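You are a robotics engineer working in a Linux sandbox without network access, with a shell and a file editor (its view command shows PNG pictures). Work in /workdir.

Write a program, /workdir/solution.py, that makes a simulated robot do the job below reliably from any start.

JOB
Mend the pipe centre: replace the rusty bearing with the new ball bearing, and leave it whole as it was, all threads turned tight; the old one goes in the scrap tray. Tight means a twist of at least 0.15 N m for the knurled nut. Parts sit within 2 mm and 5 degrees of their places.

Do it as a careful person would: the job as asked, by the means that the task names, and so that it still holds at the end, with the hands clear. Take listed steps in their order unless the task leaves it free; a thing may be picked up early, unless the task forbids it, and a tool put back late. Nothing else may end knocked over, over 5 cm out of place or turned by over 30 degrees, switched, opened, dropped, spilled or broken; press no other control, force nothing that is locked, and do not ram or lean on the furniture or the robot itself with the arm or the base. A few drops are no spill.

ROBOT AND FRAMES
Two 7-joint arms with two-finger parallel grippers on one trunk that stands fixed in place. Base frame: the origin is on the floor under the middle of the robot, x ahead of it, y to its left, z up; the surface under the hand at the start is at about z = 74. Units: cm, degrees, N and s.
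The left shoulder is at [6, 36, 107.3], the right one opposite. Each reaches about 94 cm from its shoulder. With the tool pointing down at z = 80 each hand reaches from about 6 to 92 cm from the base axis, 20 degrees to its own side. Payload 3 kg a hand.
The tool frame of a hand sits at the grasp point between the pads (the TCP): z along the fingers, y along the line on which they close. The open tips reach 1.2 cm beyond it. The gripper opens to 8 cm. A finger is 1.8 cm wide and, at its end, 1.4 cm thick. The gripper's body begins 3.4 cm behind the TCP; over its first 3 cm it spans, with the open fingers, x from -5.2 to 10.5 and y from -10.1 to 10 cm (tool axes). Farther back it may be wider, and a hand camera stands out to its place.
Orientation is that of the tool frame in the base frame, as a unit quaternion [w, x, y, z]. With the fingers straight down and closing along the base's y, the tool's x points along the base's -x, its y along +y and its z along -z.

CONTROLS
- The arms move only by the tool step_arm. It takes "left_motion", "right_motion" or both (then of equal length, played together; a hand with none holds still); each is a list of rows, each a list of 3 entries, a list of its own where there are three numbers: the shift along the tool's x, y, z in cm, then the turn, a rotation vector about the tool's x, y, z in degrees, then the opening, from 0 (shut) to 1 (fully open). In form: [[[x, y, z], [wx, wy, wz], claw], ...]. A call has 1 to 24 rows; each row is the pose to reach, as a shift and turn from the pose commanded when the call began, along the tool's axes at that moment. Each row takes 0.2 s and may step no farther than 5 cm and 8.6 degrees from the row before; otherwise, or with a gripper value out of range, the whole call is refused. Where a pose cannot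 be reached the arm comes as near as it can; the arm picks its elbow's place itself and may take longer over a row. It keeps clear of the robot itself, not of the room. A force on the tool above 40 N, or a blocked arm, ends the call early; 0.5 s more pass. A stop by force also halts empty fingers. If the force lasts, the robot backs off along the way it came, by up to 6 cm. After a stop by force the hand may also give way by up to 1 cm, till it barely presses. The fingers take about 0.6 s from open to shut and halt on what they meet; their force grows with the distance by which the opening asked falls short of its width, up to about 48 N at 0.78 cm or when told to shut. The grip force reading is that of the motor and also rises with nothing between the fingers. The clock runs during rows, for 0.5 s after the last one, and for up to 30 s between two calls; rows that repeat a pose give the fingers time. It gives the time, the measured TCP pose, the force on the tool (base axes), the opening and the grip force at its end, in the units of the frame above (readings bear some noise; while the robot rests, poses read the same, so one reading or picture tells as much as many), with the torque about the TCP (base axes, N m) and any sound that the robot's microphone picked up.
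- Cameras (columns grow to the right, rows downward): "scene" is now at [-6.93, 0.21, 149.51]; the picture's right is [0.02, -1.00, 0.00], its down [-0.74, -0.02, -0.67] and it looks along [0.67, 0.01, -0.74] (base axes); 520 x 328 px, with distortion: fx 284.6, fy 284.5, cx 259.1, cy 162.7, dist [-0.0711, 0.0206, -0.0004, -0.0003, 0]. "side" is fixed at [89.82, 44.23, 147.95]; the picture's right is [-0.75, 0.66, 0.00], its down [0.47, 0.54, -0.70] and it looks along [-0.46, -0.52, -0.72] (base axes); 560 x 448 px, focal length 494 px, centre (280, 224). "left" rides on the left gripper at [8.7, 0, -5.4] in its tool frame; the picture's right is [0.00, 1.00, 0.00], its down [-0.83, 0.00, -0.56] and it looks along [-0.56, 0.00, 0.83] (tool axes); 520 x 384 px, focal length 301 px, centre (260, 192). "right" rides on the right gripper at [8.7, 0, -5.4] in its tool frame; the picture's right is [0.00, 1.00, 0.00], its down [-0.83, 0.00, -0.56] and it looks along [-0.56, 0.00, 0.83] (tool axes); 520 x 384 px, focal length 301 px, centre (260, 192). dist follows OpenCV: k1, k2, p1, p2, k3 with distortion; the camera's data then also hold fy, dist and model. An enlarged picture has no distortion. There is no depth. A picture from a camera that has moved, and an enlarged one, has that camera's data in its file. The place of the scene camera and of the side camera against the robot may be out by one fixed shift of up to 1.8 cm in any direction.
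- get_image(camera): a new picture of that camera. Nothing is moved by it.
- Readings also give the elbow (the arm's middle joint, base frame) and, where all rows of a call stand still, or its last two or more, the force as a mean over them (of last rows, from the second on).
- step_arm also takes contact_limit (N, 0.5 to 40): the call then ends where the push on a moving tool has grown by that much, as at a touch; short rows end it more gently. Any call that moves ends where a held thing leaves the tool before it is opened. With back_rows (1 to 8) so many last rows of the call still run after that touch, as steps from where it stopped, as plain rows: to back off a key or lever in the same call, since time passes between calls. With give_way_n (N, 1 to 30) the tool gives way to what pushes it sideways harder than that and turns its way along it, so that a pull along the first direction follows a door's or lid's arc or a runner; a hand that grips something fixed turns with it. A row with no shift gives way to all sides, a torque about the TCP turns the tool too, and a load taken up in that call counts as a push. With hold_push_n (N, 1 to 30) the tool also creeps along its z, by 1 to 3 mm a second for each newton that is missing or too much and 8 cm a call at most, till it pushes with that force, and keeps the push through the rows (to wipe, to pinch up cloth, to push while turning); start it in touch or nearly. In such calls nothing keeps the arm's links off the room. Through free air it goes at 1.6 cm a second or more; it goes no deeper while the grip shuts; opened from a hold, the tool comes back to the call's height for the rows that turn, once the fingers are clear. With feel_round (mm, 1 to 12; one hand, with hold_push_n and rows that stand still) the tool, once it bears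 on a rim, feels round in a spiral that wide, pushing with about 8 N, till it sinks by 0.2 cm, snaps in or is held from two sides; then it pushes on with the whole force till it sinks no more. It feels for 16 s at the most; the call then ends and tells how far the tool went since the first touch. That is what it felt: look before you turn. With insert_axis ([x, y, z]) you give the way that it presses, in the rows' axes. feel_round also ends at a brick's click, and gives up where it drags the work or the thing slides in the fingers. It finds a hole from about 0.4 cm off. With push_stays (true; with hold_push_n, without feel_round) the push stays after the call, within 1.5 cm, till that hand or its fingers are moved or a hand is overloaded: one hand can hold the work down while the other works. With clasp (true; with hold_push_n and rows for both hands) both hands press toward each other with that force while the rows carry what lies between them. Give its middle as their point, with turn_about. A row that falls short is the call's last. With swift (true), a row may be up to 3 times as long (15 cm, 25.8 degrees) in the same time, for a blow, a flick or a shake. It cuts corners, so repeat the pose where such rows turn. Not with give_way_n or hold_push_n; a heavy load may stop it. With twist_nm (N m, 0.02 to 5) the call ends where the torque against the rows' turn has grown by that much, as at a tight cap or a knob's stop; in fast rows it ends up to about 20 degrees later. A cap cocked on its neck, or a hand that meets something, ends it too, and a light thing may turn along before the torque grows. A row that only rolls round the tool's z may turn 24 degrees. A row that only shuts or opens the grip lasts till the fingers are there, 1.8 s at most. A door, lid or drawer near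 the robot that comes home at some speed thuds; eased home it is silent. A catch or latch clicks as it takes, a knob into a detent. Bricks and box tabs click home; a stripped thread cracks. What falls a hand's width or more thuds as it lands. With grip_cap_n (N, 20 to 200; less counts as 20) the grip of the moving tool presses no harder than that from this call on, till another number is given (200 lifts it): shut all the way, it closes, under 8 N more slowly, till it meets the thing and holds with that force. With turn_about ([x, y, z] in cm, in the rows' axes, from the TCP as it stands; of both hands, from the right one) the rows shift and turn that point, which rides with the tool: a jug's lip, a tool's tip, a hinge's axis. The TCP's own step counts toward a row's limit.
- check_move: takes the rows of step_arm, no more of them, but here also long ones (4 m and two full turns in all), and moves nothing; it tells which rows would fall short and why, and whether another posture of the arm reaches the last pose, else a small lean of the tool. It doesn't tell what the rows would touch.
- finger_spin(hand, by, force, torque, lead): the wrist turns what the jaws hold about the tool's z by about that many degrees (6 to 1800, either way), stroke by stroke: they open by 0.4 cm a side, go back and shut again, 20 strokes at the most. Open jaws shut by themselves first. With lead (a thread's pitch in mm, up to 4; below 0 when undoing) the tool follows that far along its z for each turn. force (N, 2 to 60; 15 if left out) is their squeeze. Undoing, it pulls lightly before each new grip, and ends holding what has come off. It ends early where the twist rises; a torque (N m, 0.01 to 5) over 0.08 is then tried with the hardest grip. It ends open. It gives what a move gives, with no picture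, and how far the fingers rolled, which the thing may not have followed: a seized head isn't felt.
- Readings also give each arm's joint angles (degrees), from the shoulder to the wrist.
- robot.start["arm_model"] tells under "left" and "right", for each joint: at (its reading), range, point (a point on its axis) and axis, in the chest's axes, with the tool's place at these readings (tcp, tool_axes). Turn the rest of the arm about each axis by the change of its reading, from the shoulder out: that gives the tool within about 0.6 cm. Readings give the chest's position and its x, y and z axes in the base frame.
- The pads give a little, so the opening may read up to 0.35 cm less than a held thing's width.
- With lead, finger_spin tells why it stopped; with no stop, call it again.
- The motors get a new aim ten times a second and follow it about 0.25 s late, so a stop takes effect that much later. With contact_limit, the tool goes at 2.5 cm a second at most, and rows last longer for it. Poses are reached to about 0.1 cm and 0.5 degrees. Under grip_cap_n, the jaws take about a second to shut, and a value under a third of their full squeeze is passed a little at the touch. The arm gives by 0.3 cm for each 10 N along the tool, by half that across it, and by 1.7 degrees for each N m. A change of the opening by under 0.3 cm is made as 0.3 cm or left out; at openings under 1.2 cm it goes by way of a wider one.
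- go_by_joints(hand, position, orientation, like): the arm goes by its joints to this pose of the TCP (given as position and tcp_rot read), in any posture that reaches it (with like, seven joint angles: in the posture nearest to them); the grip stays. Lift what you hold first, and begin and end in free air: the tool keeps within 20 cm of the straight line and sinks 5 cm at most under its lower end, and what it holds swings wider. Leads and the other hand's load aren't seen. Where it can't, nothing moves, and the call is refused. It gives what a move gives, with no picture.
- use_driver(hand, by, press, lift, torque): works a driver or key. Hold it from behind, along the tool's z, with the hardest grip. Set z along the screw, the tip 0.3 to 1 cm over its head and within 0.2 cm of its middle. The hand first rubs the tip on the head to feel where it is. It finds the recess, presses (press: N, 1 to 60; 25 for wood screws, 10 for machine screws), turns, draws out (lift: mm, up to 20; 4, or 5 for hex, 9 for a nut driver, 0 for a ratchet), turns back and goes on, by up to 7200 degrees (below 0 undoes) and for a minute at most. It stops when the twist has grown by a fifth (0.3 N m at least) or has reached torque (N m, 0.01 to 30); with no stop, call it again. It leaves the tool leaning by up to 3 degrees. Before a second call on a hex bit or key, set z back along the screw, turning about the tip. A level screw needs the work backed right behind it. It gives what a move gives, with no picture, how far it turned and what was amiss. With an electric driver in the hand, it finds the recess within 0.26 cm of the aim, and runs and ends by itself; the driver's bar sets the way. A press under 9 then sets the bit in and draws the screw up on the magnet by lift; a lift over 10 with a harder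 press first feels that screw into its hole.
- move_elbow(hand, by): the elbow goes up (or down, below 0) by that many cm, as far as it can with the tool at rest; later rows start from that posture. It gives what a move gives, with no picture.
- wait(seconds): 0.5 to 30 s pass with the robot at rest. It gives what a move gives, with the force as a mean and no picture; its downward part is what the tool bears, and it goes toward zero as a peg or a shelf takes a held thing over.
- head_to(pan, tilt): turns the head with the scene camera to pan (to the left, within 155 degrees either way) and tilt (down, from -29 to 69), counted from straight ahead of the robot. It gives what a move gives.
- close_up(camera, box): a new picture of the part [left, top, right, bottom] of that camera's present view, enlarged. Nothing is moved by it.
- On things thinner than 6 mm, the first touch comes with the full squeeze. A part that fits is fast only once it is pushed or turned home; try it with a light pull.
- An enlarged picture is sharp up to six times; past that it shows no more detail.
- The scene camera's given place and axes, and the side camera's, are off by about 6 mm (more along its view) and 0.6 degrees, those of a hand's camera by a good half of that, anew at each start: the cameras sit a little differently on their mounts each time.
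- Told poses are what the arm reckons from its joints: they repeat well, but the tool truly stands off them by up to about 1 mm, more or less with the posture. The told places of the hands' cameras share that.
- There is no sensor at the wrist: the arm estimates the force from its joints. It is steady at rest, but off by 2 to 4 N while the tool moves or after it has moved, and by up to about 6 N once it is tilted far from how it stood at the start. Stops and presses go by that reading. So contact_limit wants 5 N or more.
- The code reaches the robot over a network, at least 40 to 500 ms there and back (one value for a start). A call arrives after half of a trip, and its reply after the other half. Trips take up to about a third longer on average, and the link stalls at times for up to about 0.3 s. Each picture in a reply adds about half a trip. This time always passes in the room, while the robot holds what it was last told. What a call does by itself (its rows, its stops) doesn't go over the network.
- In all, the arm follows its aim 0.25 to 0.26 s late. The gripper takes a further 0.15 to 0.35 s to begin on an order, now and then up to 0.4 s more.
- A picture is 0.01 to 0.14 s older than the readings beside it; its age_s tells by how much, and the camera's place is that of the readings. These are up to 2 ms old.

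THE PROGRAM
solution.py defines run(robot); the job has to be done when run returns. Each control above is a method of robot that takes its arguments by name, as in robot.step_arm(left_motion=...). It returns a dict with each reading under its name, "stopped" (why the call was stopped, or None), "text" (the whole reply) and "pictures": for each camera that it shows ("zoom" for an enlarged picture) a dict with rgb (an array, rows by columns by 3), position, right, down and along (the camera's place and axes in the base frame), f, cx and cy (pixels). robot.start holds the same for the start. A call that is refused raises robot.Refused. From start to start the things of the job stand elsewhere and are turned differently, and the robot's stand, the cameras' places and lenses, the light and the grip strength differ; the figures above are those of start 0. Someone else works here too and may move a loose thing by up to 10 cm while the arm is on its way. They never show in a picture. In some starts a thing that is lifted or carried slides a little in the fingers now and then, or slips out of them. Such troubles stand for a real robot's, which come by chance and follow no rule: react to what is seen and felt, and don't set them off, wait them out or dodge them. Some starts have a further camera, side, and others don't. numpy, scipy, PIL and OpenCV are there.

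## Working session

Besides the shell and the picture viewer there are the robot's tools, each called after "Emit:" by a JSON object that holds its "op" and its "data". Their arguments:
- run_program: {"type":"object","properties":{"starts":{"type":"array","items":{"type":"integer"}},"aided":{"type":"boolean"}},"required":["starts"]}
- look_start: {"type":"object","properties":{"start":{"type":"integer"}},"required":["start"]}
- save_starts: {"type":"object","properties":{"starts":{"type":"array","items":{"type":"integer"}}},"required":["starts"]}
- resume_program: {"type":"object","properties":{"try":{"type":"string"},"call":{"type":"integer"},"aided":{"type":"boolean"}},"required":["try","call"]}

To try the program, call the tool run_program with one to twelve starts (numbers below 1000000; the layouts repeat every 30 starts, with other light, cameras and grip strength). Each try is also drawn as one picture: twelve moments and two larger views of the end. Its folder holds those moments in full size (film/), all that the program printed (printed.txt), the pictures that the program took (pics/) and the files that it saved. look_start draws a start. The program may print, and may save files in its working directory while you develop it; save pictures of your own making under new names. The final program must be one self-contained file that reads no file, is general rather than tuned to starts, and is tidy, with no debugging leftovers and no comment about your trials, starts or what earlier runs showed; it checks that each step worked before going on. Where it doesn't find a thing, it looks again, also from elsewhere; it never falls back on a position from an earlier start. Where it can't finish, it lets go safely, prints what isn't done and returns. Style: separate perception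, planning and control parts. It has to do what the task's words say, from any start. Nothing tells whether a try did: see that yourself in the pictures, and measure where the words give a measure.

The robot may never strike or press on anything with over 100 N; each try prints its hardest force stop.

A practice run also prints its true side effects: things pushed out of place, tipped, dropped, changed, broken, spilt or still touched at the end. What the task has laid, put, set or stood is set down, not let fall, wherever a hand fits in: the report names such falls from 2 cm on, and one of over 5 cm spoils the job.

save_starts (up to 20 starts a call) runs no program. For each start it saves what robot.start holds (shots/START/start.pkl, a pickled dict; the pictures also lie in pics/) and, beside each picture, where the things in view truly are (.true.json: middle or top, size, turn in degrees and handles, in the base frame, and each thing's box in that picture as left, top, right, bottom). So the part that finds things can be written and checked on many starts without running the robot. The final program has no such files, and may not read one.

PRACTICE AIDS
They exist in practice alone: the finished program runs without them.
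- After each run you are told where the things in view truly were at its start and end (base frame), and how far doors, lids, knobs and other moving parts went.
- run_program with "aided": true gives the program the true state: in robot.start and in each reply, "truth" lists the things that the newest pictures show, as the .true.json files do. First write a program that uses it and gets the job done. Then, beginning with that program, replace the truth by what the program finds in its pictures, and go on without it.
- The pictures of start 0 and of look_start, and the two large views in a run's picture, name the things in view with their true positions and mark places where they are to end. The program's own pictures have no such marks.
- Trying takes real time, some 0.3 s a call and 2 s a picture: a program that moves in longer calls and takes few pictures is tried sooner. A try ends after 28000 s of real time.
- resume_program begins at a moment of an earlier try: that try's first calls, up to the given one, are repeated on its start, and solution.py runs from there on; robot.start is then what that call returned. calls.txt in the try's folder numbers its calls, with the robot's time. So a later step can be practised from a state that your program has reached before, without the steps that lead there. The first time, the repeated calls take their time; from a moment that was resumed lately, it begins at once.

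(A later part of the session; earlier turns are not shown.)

```bash
cd /workdir; cat src/e_control.py
```

```text
# ---------------------------------------------------------------------------
# Control: cameras and arms
# ---------------------------------------------------------------------------

WRIST_MIDDLE = -45.0     # the middle of the last joint's range
PARKED = {"left": np.array([42.0, 42.0, 105.0]), "right": np.array([42.0, -42.0, 105.0])}
LOOKOUT = TABLE + 30.0   # a hand at this height passes over the leaflet


class Trouble(Exception):
    """A step went wrong in a way that another attempt may put right."""


class Failure(Exception):
    """The job cannot be finished."""


class Camera:
    """A camera that is fixed, or rides on an arm."""

    def __init__(self, robot, name, picture, arm=None):
        self.robot, self.name, self.arm = robot, name, arm
        self.mount, self.mat = np.zeros(6), None
        self.model = View(picture)
        position, axes = self.carrier()
        self.offset, self.heading = (self.model.eye - position) @ axes, axes.T @ self.model.axes

    def carrier(self):
        return (self.arm.position, self.arm.axes) if self.arm else (np.zeros(3), np.eye(3))

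    def enlarge(self, corner, size):
        box = [int(round(v)) for v in (*corner, *(corner + size))]
        return self.robot.close_up(camera=self.name, box=box)["pictures"]["zoom"]

    def close(self, point, half):
        """An enlarged view that reaches half cm above and below a point."""
        position, axes = self.carrier()
        model = self.model
        model.eye, model.axes = position + axes @ self.offset, axes @ self.heading
        size = model.size * np.clip(2 * half * model.scale(point) / model.size[1], 1 / 6, 1)
        corner = np.clip(model.project(point) - size / 2, 0, model.size - size)
        return View(self.enlarge(corner, size), self.mount)

    def wide(self):
        """All that a hand's camera sees, but for the rows that show the fingers."""
        picture = self.enlarge(np.zeros(2), self.model.size)
        return View({**picture, "rgb": picture["rgb"][:int(0.71 * self.model.size[1])]}, self.mount)

    def colours(self, view):
        """The view's colour masks. The camera's first view tells it the colour of the mat."""
        if self.mat is None:
            self.mat = mat_tone(view)
        return colour_masks(view, self.mat)


class Arm:
    """One arm with its gripper and camera."""

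    def __init__(self, robot, side):
        self.robot, self.side = robot, side
        self.read(robot.start)
        self.opening = min(self.width, 8.0)
        self.load = None     # the part in the fingers
        self.held = None     # its pose in the tool frame
        self.tried = []      # the grasps tried since the last one that held
        self.posture = self.joints
        self.camera = Camera(robot, side, robot.start["pictures"][side], self)

    def read(self, reply):
        w, *xyz = reply[f"{self.side}_tcp_rot"]
        self.axes = Rotation.from_quat([*xyz, w]).as_matrix()
        self.position = np.array(reply[f"{self.side}_position"], float)
        self.width = reply[f"{self.side}_gripper_width"]
        self.torque = reply[f"{self.side}_wrist_torque"][2]
        self.joints = list(reply[f"{self.side}_joint angles"])
        self.elbow = np.array(reply[f"{self.side}_elbow"], float)
        return reply

    def order(self, control, **arguments):
        try:
            return self.read(getattr(self.robot, control)(**arguments))
        except self.robot.Refused as refusal:
            raise Trouble(f"the {self.side} arm refused a move: {refusal}") from None

    def motion(self, rows):
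        """Rows of shift and turn as the controls take them."""
        return {f"{self.side}_motion": [[shift.tolist(), rotation.tolist(), self.opening / 8]
                                        for shift, rotation in rows]}

    def step(self, rows, **options):
        """Plays rows of shift and turn. Tells whether a touch ended them."""
        stopped = self.order("step_arm", **self.motion(rows), **options)["stopped"] or ""
        if self.load and stopped:
            self.order("wait", seconds=1.0)
        if self.load and not self.grips(self.load):
            part, self.load = self.load, None
            raise Trouble(f"the {part.name} slipped out of the fingers")
        return bool(stopped) and "left the tool" not in stopped

    def grips(self, part):
        return abs(self.width - 2 * part.radius + 0.1) < 0.35

    def set_opening(self, opening, force=200):
        if opening != self.opening:
            self.opening, self.load = opening, None
            self.step([(np.zeros(3), np.zeros(3))], grip_cap_n=force)

    def swing_to(self, position, axes):
        """The turn about the vertical to a pose, the way round that suits the wrist, and its angle there."""
        inward = 1 if self.side == "right" else -1
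        there, here = (np.degrees(np.arctan2(*(p[:2] - SHOULDERS[self.side])[::-1]))
                       for p in (position, self.position))
        short = yaw_of(axes) - yaw_of(self.axes)
        ways = [(swing, self.joints[6] + inward * (there - here - swing))
                for swing in (short - 360, short, short + 360)]
        return min(ways, key=lambda way: abs(way[1] - WRIST_MIDDLE) + 0.05 * abs(way[0]))

    def rows_to(self, position, axes, pace):
        swing = self.swing_to(position, axes)[0]
        rest = Rotation.from_matrix(self.axes.T @ turn(-swing * UP) @ axes).as_rotvec(degrees=True)
        shift = (position - self.position) @ self.axes
        count = int(max(np.linalg.norm(shift) / pace, (abs(swing) + np.linalg.norm(rest)) / 8)) + 1
        turns = [self.axes.T @ turn(swing * k / count * UP) @ self.axes @ turn(rest * k / count)
                 for k in range(1, count + 1)]
        return [(shift * k / count, Rotation.from_matrix(rotation).as_rotvec(degrees=True))
                for k, rotation in enumerate(turns, 1)]

    def glide(self, position, axes=None, pace=None, touch=None):
        """Moves straight to a pose, by pace cm a row. Tells whether a touch of that many N ended it."""
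        axes = self.axes if axes is None else axes
        pace = pace or (1.2 if self.load else 3.0)
        for _ in range(8):
            rows = self.rows_to(position, axes, pace)
            if self.step(rows[:22], **({"contact_limit": touch} if touch else {})):
                if touch:
                    return True
                raise Trouble(f"the {self.side} arm met something on its way")
            if len(rows) <= 22 and np.linalg.norm(position - self.position) < 0.6:
                return False
        raise Trouble(f"the {self.side} arm does not get where it should")

    def descend(self, position, axes, beyond, pace=0.4):
        """Goes down to a pose and so far beyond it, slowly at last. Tells whether a touch ended it."""
        if self.position[2] > position[2] + 1.2 and self.glide(position + 0.8 * UP, axes, pace, touch=10):
            return True
        return self.glide(position - beyond * UP, axes, pace=0.15, touch=10)

    def touch_down(self):
        """Goes straight down till the hand, or what it holds, rests on something."""
        for _ in range(3):
            if self.glide(np.array([*self.position[:2], TABLE + 1.0]), pace=0.5, touch=12):
                break

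    def reaches(self, target):
        """Whether the arm gets to a target from where it is, by way of the height of travel."""
        swing, wrist = self.swing_to(target.position, target.axes)
        if abs(wrist - WRIST_MIDDLE) > 150:
            return False
        above = target.raised_to(max(target.position[2], self.travel_height(target.axes))).position
        across = zip(np.linspace(self.position, above, 8),
                     map(pointing_down, yaw_of(self.axes) + np.linspace(0, swing, 8)))
        rows, last = [], np.zeros(3)
        for position, axes in (*across, (above, target.axes), (target.position, target.axes)):
            rotation = Rotation.from_matrix(self.axes.T @ axes).as_rotvec(degrees=True)
            last = min(rotation, rotation - 360 * unit(rotation), key=lambda way: np.linalg.norm(way - last))
            rows.append(((position - self.position) @ self.axes, last))
        return "fall short" not in self.robot.check_move(**self.motion(rows))["text"]

    def first_reachable(self, targets):
        for target in targets[:25]:
            if self.reaches(target):
                return target
        raise Trouble(f"the {self.side} hand finds no free way there")

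    def load_pose(self):
        return Pose(self.position + self.axes @ self.held.centre, self.axes @ self.held.axis)

    def holds_upright(self):
        """Whether the held part stands upright while the tool points down."""
        return righted(self.load, Pose(self.position, pointing_down() @ self.held.axis)).lean < 6

    def travel_height(self, axes):
        """How high the tool has to be for the hand and its load to pass over the spindle."""
        lowest = (hand_shape(8.0) @ axes.T)[:, 2].min()
        if self.load:
            lowest = min(lowest, (axes @ self.held.centre)[2] - self.load.depth(axes @ self.held.axis))
        return SKY - lowest

    def rise(self, z):
        if self.position[2] < z - 0.3:
            self.glide(np.array([*self.position[:2], z]), pace=1.0)

    def travel(self, position, axes):
        """Goes to a pose: up if need be, across with the tool pointing down, and down as far as asked."""
        if np.linalg.norm(position[:2] - self.position[:2]) < 1.5 and angle_between(axes, self.axes) < 8:
            self.glide(np.array([*position[:2], max(position[2], self.position[2])]), axes)
        else:
            height = max(map(self.travel_height, (self.axes, pointing_down(), axes)))
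            above = np.array([*position[:2], max(position[2], height)])
            self.rise(height)
            self.turn_to(pointing_down(yaw_of(self.axes)))
            self.glide(above, pointing_down(yaw_of(axes)))
            self.turn_to(axes)
        if self.position[2] > position[2] + 0.3 and self.glide(position, axes, pace=0.5, touch=12):
            raise Trouble(f"the {self.side} hand came down on something")

    def turn_to(self, axes):
        if angle_between(axes, self.axes) > 1:
            self.glide(self.position, axes)

    def over(self, place, axes):
        """Goes to the height of travel over a place."""
        self.travel(np.array([*place[:2], self.travel_height(axes)]), axes)

    def parked(self):
        return np.linalg.norm(self.position - PARKED[self.side]) < 2

    def awkward(self):
        """Whether the elbow sticks out sideways, the forearm is rolled, or the tool is turned."""
        return (abs(self.elbow[1] - SHOULDERS[self.side][1]) > 10 or abs(self.joints[4]) > 30
                or angle_between(self.axes, pointing_down()) > 5)

    def park(self):
        """Takes the hand to its own side, and the arm into a plain posture out of the head's sight."""
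        place = PARKED[self.side]
        if not self.parked():
            with suppress(Trouble):
                self.rise(SKY + 6)
                self.travel(place, pointing_down())
        if not self.parked():
            with suppress(Trouble):
                self.glide(place)
        if self.awkward() and not self.load and self.position[2] > SKY + 5:
            with suppress(Trouble):
                self.order("go_by_joints", hand=self.side, position=place.tolist(),
                           orientation=[0.0, 0.0, 1.0, 0.0], like=self.posture)
        if not self.parked():
            raise Trouble(f"the {self.side} arm does not get out of the way")

    def spin(self, degrees, force):
        """Turns the nut in the fingers along its thread, till that many degrees or a stop."""
        way = np.sign(degrees)
        for _ in range(10):
            reply = self.order("finger_spin", hand=self.side, by=float(way * min(abs(degrees), 1800)),
                               force=force, lead=float(way * 10 * PITCH))
            degrees -= reply["fingers rolled"]
            if reply["stopped"] or way * degrees < 30:
                break
        self.opening = self.width

    def twist(self):
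        """Turns what the fingers hold clockwise till it resists, and lets go. Gives the most twist in N m."""
        self.set_opening(0.0)
        at_rest = peak = self.torque
        for _ in range(12):
            self.step([(np.zeros(3), 1.5 * UP), (np.zeros(3), 3.0 * UP)])
            peak = max(peak, self.torque)
            if peak - at_rest > 0.4:
                break
        self.set_opening(NUT.opening)
        return peak - max(at_rest, self.torque)

    def feel_round(self):
        """Feels for the way down with a part that bears on a rim."""
        self.step([(np.zeros(3), np.zeros(3))] * 2, hold_push_n=10, feel_round=3)
```

```bash
cd /workdir; cat src/f_job.py
```

```text
# ---------------------------------------------------------------------------
# Control: looking about
# ---------------------------------------------------------------------------

class Workplace:
    """The arms and cameras, and what they have found out about the bench."""

    def __init__(self, robot):
        self.robot = robot
        self.arms = {side: Arm(robot, side) for side in SHOULDERS}
        self.scene = self.bench = self.fitter = None

    def use(self, side):
        """An arm, once the other one is out of its way."""
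        for other in self.arms.values():
            if other.side != side:
                other.park()
        return self.arms.get(side)

    def arm_for(self, place, sides=()):
        """An arm that reaches a place: one of these if possible, else the nearer one."""
        return self.use(min(SHOULDERS, key=lambda side: (
            not (side in sides and in_reach(side, place)), np.linalg.norm(place[:2] - SHOULDERS[side]))))

    def overview(self, place=(58.0, 0.0), half=33.0):
        """The head's view of the bench round a place, with both arms out of the way."""
        self.use(None)
        view = self.scene.close(np.array([*place[:2], TABLE]), half)
        return view, self.scene.colours(view)

    def map_bench(self, view, masks):
        """The table, the leaflet and the holder as the head sees them, or None."""
        table = ground_outline(view, patches(opened(masks["mat"], 3))[0])
        outlines = [ground_outline(view, pixels) for pixels in patches(opened(masks["white"], 3))]
        leaflet = next((o for o in outlines if o[:, 0].min() > 50 and abs(o[:, 1].mean()) < 40), None)
        if leaflet is None:
            return None
        bench = Bench(table, leaflet, None)
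        holder = find_box(view, masks, HOLDER, lambda p: bench.open_ground(p) and depth_in(table, p) > 8)
        return holder and Bench(table, leaflet, holder)

    def note_boxes(self, view, masks):
        """Notes where the tray and the carton stand, if the view shows them."""
        for box in (TRAY, CARTON):
            found = find_box(view, masks, box, self.bench.open_ground)
            if found and np.mean(view.shows(view.project(found.corners()))) > 0.7:
                self.bench.boxes[box.colour] = found

    def survey(self):
        """Finds the things of the job, and calibrates the cameras on the pipe centre's nut."""
        for pan, tilt in ((0, 48), (-12, 42), (12, 54)):
            self.robot.head_to(pan=pan, tilt=tilt)
            picture = self.robot.get_image(camera="scene")["pictures"]["scene"]
            self.scene = Camera(self.robot, "scene", picture)
            view, masks = self.overview()
            self.bench = self.map_bench(view, masks)
            if self.bench:
                break
        else:
            raise Failure("the pipe centre is not to be seen")
        rough = self.bench.spindle
        self.fitter = "right" if in_reach("right", rough) else "left"
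        for side in sorted(SHOULDERS, key=lambda side: side == self.fitter):
            self.calibrate(self.use(side))
        holder = self.bench.boxes[HOLDER.colour]
        self.scene.mount[:3] = np.array([*(holder.centre - rough), 0]) @ view.told_axes
        view.remount(self.scene.mount)
        self.bench.table += holder.centre - rough
        self.bench.leaflet += holder.centre - rough
        self.note_boxes(view, masks)
        self.bench.poses = {part: self.bench.seat(part) for part in (NUT, CONE, OLD)}
        if CARTON.colour in self.bench.boxes:
            self.bench.poses[NEW] = resting(NEW, self.bench.boxes[CARTON.colour].centre, TABLE + CARTON.floor)

    def calibrate(self, arm):
        """Looks at the nut from several heights and sides, for the camera's error and the spindle's axis."""
        bench = self.bench
        arm.set_opening(8.0)
        for offset in ((0, 0), (-4, 4), (-4, -4)):
            arm.travel(toward(arm.side, bench.spindle + offset, LOOKOUT), pointing_down())
            view = arm.camera.wide()
            holder = find_box(view, arm.camera.colours(view), HOLDER,
                              lambda place: np.linalg.norm(place[:2] - bench.spindle) < 8)
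            if holder is None:
                continue
            bench.boxes[HOLDER.colour] = holder
            nut = bench.seat(NUT)
            views = [arm.camera.close(nut.centre, 4.0)]
            for target in plan_calibration(bench, arm.side):
                arm.glide(target.position, target.axes)
                views.append(arm.camera.close(nut.centre, 2.8))
            mount, nut = calibrate(views, NUT, nut)
            if nut.quality > 0.4:
                arm.camera.mount = mount
                bench.boxes[HOLDER.colour] = replace(holder, centre=nut.centre[:2])
                return
        raise Failure(f"the {arm.side} hand's camera does not find the nut on the pipe centre")

    def glance(self, arm):
        """A wide view from where a hand is."""
        view = arm.camera.wide()
        masks = arm.camera.colours(view)
        self.note_boxes(view, masks)
        return view, masks

    def glance_from(self, station):
        """A wide view from a hand that is taken high over a place."""
        arm = self.arm_for(station, [self.fitter])
        arm.rise(SKY + 8)
        arm.travel(toward(arm.side, station, LOOKOUT), pointing_down())
        return self.glance(arm)

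    def look_at(self, arm, part, guess, reach):
        """The part's pose as a hand sees it within reach of a guess, or None. It is noted either way."""
        bench = self.bench
        view = arm.camera.close(guess.centre, part.radius + part.half + reach + 0.6)
        mask = arm.camera.colours(view)[part.colour]
        floors = bench.floors(guess.centre, reach + 1) or {TABLE}
        if bench.on_spindle(guess):
            pose = on_spindle(view, mask, part, guess, bench)
        else:
            rounds = loose_guesses(view, part, guess, floors)
            pose = recognise(view, mask, part, rounds, reach, bench.possible)
            pose = pose and settled(view, part, pose, floors)
        bench.poses.pop(part, None)
        if pose:
            bench.poses[part] = pose
        return pose

    def inspect(self, arm, part, guess):
        """Takes a hand over a guess, and looks at the part from there."""
        target = arm.first_reachable(plan_looks(self.bench, part, guess))
        arm.travel(target.position, target.axes)
        return self.look_at(arm, part, guess, 3.0)

    def look_at_load(self, arm):
        """Measures how the held part sits in the fingers."""
        part, pose = arm.load, arm.load_pose()
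        view = arm.camera.close(pose.centre, part.radius + part.half + 0.8)
        slid = [replace(pose, centre=pose.centre - drop * UP) for drop in np.arange(0, 1.3, 0.3)]
        swung = [replace(guess, axis=turn(angle * arm.axes[:, 1]) @ guess.axis)
                 for guess in slid[:3] for angle in (-30, -15, 15, 30)]
        for guesses, lean in ((slid, 1.5), (slid + swung, 8.0)):
            fit_from = partial(refine, [view], part, shift=(0.15, 0.15, 0.3), lean=lean, reach=0.2)
            seen = max((either_way(part, guess, fit_from) for guess in guesses), key=lambda p: p.quality)
            if seen.quality > 0.55:
                break
        if seen.quality < 0.4:
            raise Trouble(f"the {part.name} does not sit in the fingers as it should")
        arm.held = Pose((seen.centre - arm.position) @ arm.axes, seen.axis @ arm.axes)

    def outlooks(self, place):
        """Wide views, one after another: of a place, of the whole bench, and of all round the holder."""
        spindle = self.bench.spindle
        yield self.glance_from(place[:2] - (8, 0))
        for middle, half in ((place, 17), (spindle, 36)):
            view, masks = self.overview(middle, half)
            self.note_boxes(view, masks)
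            yield view, masks
        for offset in ((4, 0), (-2, 18), (-2, -18), (-26, 0)):
            yield self.glance_from(spindle + offset)

    def search(self, part, place):
        """Looks for a part that is not where it was thought to be, beginning at a place."""
        bench = self.bench
        if np.linalg.norm(place[:2] - bench.spindle) < 6:
            if self.inspect(self.use(self.fitter), part, bench.seat(part)):
                return
        tried, faint = [], []

        def shows_at(guess):
            if sum(np.linalg.norm(guess.centre[:2] - old) < 1.5 for old in tried) < 2:
                tried.append(guess.centre[:2])
                with suppress(Trouble):
                    return self.inspect(self.arm_for(guess.centre, [self.fitter]), part, guess)
            return None

        for view, masks in self.outlooks(place):
            guesses = spot(view, masks[part.colour], part, bench)[:4]
            faint += guesses
            if any(shows_at(guess) for guess in guesses if guess.quality > 0.45):
                return
        if any(map(shows_at, sorted(faint, key=lambda guess: -guess.quality)[:14])):
            return
        if not self.inspect(self.use(self.fitter), part, bench.seat(part)):
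            raise Failure(f"the {part.name} is nowhere to be seen")


# ---------------------------------------------------------------------------
# Control: the job
# ---------------------------------------------------------------------------

ATTEMPTS = 16
TIGHT = 0.25             # N m: well over the twist that the job asks for


class Job(Workplace):
    """Takes the pipe centre apart and puts it together again."""

    def take(self, arm, part):
        """Picks a part up. It is looked at once more from close by, in case it has been moved."""
        pose, target = self.aim_at(arm, part)
        above = target.raised_to(min(arm.position[2], arm.travel_height(target.axes)))
        arm.travel(above.position, target.axes)
        arm.descend(target.position, target.axes, 0.0)
        if arm.position[2] > target.position[2] + 0.3:
            raise Trouble(f"the fingers do not get down to the {part.name}")
        if not across_diameter(pose, target):
            self.shift(arm, part, target)
            raise Trouble(f"the {part.name} lay hemmed in and had to be moved")
        between = np.array([1, 0, 1])
        held = Pose((pose.centre - arm.position) @ arm.axes * between, unit(pose.axis @ arm.axes * between))
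        if part is NUT and self.bench.on_spindle(pose):
            arm.spin(-(360 * max(NUT_FREE - pose.centre[2], 0) / PITCH + 540), 35)
        arm.set_opening(0.0)
        if not arm.grips(part):
            raise Trouble(f"the fingers missed the {part.name}")
        arm.load, arm.held, arm.tried = part, held, []
        del self.bench.poses[part]
        if arm.glide(arm.position + 1.5 * UP, pace=0.3, touch=18):
            arm.set_opening(target.opening)
            raise Trouble(f"the {part.name} does not come free")
        if self.bench.on_spindle(pose):
            arm.rise(arm.travel_height(arm.axes))

    def shift(self, arm, part, target):
        """Pinches the part between the fingers lightly, and puts it down a little way off in the open."""
        pose = self.bench.poses[part]
        step = plan_shift(self.bench, arm.side, part, pose, target)
        arm.set_opening(0.0, force=20)
        del self.bench.poses[part]
        arm.rise(arm.position[2] + SHIFT_LIFT)
        arm.glide(arm.position + step, pace=0.8)
        arm.touch_down()
        arm.tried = []

    def aim_at(self, arm, part):
        """Brings the open hand near a part. Gives the part's pose, and the tool's for gripping it."""
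        pose = self.inspect(arm, part, self.bench.poses[part])
        for _ in range(4):
            if pose is None:
                raise Trouble(f"the {part.name} is not where it was")
            target = arm.first_reachable(plan_grasps(self.bench, arm.side, part, pose, arm.tried))
            arm.tried.append(target)
            arm.set_opening(target.opening)
            if self.bench.on_spindle(pose) or abs(target.tilt) > 15 or pose.lean > 10:
                return pose, target
            arm.travel(target.position + 4.5 * UP, target.axes)
            before, pose = pose, self.look_at(arm, part, pose, 1.5)
            if pose and np.linalg.norm(pose.centre - before.centre) < 0.5 and pose.axis @ before.axis > 0.99:
                floor = pose.centre[2] - part.depth(pose.axis)
                moved = replace(target, position=target.position + pose.centre - before.centre)
                return pose, moved.clear_of(floor)
        raise Trouble(f"the {part.name} does not stay in one place")

    def lower(self, arm, aim, slack, on_spindle=False):
        """Lowers the held part till it rests. aim() gives the tool's pose for that as the part now sits."""
        for attempt in range(4):
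            position, axes = aim()
            arm.travel(np.array([*position[:2], arm.position[2]]), axes)
            if on_spindle:
                arm.glide(np.array([*position[:2], arm.position[2]]), axes)
            touched = arm.descend(position, axes, 0.35, pace=0.25 if on_spindle else 0.5)
            self.look_at_load(arm)
            if arm.position[2] - aim()[0][2] < (slack if touched else 0.15):
                return
            if on_spindle and attempt in (1, 2):
                arm.feel_round()
        raise Trouble(f"the {arm.load.name} does not go down to its place")

    def release(self, arm):
        """Lets go of the part, and gives its pose as it is then seen from above."""
        part, pose = arm.load, arm.load_pose()
        arm.set_opening(part.opening)
        self.bench.poses[part] = pose
        if pose.lean > 10 or arm.axes[2, 2] > -0.98:
            return self.inspect(arm, part, pose)
        arm.rise(SKY + FINGER_TIP if self.bench.on_spindle(pose) else arm.position[2] + 5)
        return self.look_at(arm, part, pose, 1.5)

    def set_down(self, arm, place, target):
        """Sets the held part down at the place below it, with the tool turned as at the target."""
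        part, floor = arm.load, self.bench.floor(place)

        def aim():
            return resting_target(part, arm.held, place, floor, target.yaw, target.tilt).position, target.axes

        self.lower(arm, aim, 0.6)
        pose = self.release(arm)
        if pose is None:
            raise Trouble(f"the {part.name} is not where it was set down")
        return pose

    def ground_is(self, arm, colour, place, half):
        """Whether a hand sees nothing but one colour round a place."""
        view, masks = self.glance(arm)
        square = block((-half, half), (-half, half), (0, 0)) + [*place, self.bench.floor(place)]
        patch = silhouette(view, square)
        if arm.load:
            patch[silhouette(view, body(arm.load, arm.load_pose(), -0.3)) > 0] = 0
        return patch.any() and masks[colour][patch > 0].mean() > 0.94

    def bare_spot(self, arm, sides):
        """Carries the held part over a place that these arms reach and that is seen to be bare."""
        room = 12 if arm.holds_upright() else 19
        taken = []
        for _ in range(4):
            spots = [place for place in self.bench.free_spots(arm.load, sides, room)
                     if all(np.linalg.norm(place - other) > 8 for other in taken)]
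            if not spots:
                break
            arm.over(spots[0], pointing_down())
            if self.ground_is(arm, "mat", spots[0], 4.0):
                return spots[0]
            taken.append(spots[0])
        raise Trouble("there is no free place on the table")

    def set_aside(self, arm, sides=()):
        """Sets the held part down on a free spot, as nearly upright as can be."""
        place = self.bare_spot(arm, {arm.side, *(sides or [self.fitter])})
        self.look_at_load(arm)
        target = arm.first_reachable(plan_set_downs(self.bench, arm.side, arm.load, arm.held, place))
        arm.over(target.position, target.axes)
        self.set_down(arm, place, target)

    def scrap(self, arm):
        """Carries the old bearing low over the tray's rim, and sets it down in the middle."""
        bench = self.bench
        self.look_at_load(arm)
        for _ in range(4):
            place = self.tray().centre
            self.use(arm.side)
            target = arm.first_reachable(plan_set_downs(bench, arm.side, OLD, arm.held, place))
            low = plan_low_way(bench, arm.side, OLD, arm.held, arm.position, target)
            arm.travel(low, target.axes)
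            arm.glide(target.raised_to(low[2]).position, target.axes)
            if self.ground_is(arm, TRAY.colour, place, 3.0):
                break
            del bench.boxes[TRAY.colour]
            arm.travel(np.array([*low[:2], LOOKOUT]), pointing_down())
            self.glance(arm)
        else:
            raise Trouble("the tray is not where it was")
        pose = self.set_down(arm, place, target)
        arm.rise(SKY + FINGER_TIP)
        self.glance(arm)
        if not bench.in_tray(pose):
            raise Trouble("the old bearing does not lie in the tray")

    def tray(self):
        if TRAY.colour not in self.bench.boxes:
            for _ in self.outlooks(self.bench.spindle):
                if TRAY.colour in self.bench.boxes:
                    break
            else:
                raise Failure("the scrap tray is nowhere to be seen")
        return self.bench.boxes[TRAY.colour]

    def mount(self, arm):
        """Puts the held part on the spindle; the nut is then screwed down."""
        bench, part = self.bench, arm.load
        arm.over(bench.spindle, pointing_down())
        self.look_at_load(arm)
        if not arm.holds_upright():
            raise Trouble(f"the {part.name} is not upright in the fingers")
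        if part is NUT and arm.held.centre[2] > NUT.grip + 0.6:
            raise Trouble("the nut sits too low in the fingers to be turned")
        self.lower(arm, lambda: plan_mounting(bench, part, arm.held), 0.2, on_spindle=True)
        if part is NUT:
            arm.load = None
            self.screw_down(arm)
            arm.rise(SKY + FINGER_TIP)
            pose = self.look_at(arm, part, bench.seat(part), 0.3)
        else:
            pose = self.release(arm)
        if pose is None or pose.lean > 4 or np.linalg.norm(pose.centre - bench.seat(part).centre) > 0.18:
            raise Trouble(f"the {part.name} does not sit in its place")

    def screw_down(self, arm):
        """Runs the nut down its thread, and turns it till it is felt to be tight."""
        seat = self.bench.seat(NUT).centre[2]
        height = NUT_FREE
        for _ in range(6):
            arm.spin(360 * max(height - seat, 0) / PITCH + 180, 20)
            arm.set_opening(NUT.opening)
            pose = self.look_at(arm, NUT, self.bench.seat(NUT), 0.3)
            if pose is None or pose.lean > 10 or pose.centre[2] > max(height - 0.1, seat + 0.15):
                raise Trouble("the nut does not run down its thread")
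            height = pose.centre[2]
            arm.glide(np.array([*self.bench.spindle, height + NUT.grip]), pointing_down())
            if height < seat + 0.15 and arm.twist() > TIGHT:
                return
        raise Trouble("the nut does not come tight")

    def let_go(self, arm):
        """Frees a hand. What it still holds is lowered till it touches, on a free spot if there is one."""
        if arm.load:
            part = arm.load
            with suppress(Trouble):
                self.bare_spot(arm, [arm.side])
            if arm.load:
                arm.touch_down()
            self.bench.poses.pop(part, None)
        arm.set_opening(max(arm.width + 1.0, 5.0) if arm.width < 7 else 8.0)
        arm.rise(SKY + FINGER_TIP)

    def bring(self, part, sides, finish=None):
        """Has one of these arms pick a part up and finish with it, and tries again after trouble.

        A part that is not upright, or that only the other arm reaches, is first stood on a free spot.
        With nothing to finish, the part is left on such a spot.
        """
        place, trouble = self.bench.spindle, None
        for _ in range(ATTEMPTS):
            arm = None
            try:
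                if part not in self.bench.poses:
                    self.search(part, place)
                if finish is None and self.bench.waits_well(part, self.fitter):
                    return
                if part is OLD and self.bench.in_tray(self.bench.poses[part]):
                    return
                place = self.bench.poses[part].centre
                arm = self.arm_for(place, sides())
                self.take(arm, part)
                upright = arm.holds_upright()
                if finish and arm.side in sides() and (upright or part is OLD):
                    return finish(arm)
                self.set_aside(arm, sides())
                if not upright:
                    arm.park()
            except Trouble as error:
                trouble = error
                print(f"Trying again: {trouble}.")
                if arm:
                    place = self.recover(arm)
        raise Failure(trouble or f"the {part.name} cannot be stood upright")

    def recover(self, arm):
        """Empties a hand and takes it clear. Gives the place where it let go."""
        for _ in range(2):
            with suppress(Trouble):
                self.let_go(arm)
                break
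        place = arm.position
        with suppress(Trouble):
            arm.park()
        return place

    def check_scrap(self):
        """Makes sure that the old bearing still lies in the tray."""
        view, masks = self.overview()
        self.note_boxes(view, masks)
        if not any(self.bench.in_tray(pose) for pose in spot(view, masks[OLD.colour], OLD, self.bench)[:1]):
            self.search(OLD, self.tray().centre)
            self.bring(OLD, self.tray_sides, self.scrap)

    def tray_sides(self):
        place = self.tray().centre
        return ([side for side in SHOULDERS if in_reach(side, place)]
                or [min(SHOULDERS, key=lambda side: np.linalg.norm(place - SHOULDERS[side]))])

    def steps(self):
        def fitter():
            return [self.fitter]

        return [("find the pipe centre", self.survey),
                ("take the nut off", lambda: self.bring(NUT, fitter)),
                ("take the cone head off", lambda: self.bring(CONE, fitter)),
                ("scrap the rusty bearing", lambda: self.bring(OLD, self.tray_sides, self.scrap)),
                ("fit the new bearing", lambda: self.bring(NEW, fitter, self.mount)),
                ("put the cone head back", lambda: self.bring(CONE, fitter, self.mount)),
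                ("screw the nut on tight", lambda: self.bring(NUT, fitter, self.mount)),
                ("check the scrap tray", self.check_scrap),
                ("take the hands clear", lambda: self.use(None))]


def run(robot):
    job = Job(robot)
    steps = job.steps()
    for index, (_, step) in enumerate(steps):
        try:
            step()
        except (Trouble, Failure, robot.Refused) as error:
            for arm in job.arms.values():
                job.recover(arm)
            print(f"Stopped: {error}. Not done: {'; '.join(name for name, _ in steps[index:])}.")
            return
    print("The pipe centre is mended and its nut is tight; the rusty bearing lies in the scrap tray.")
```

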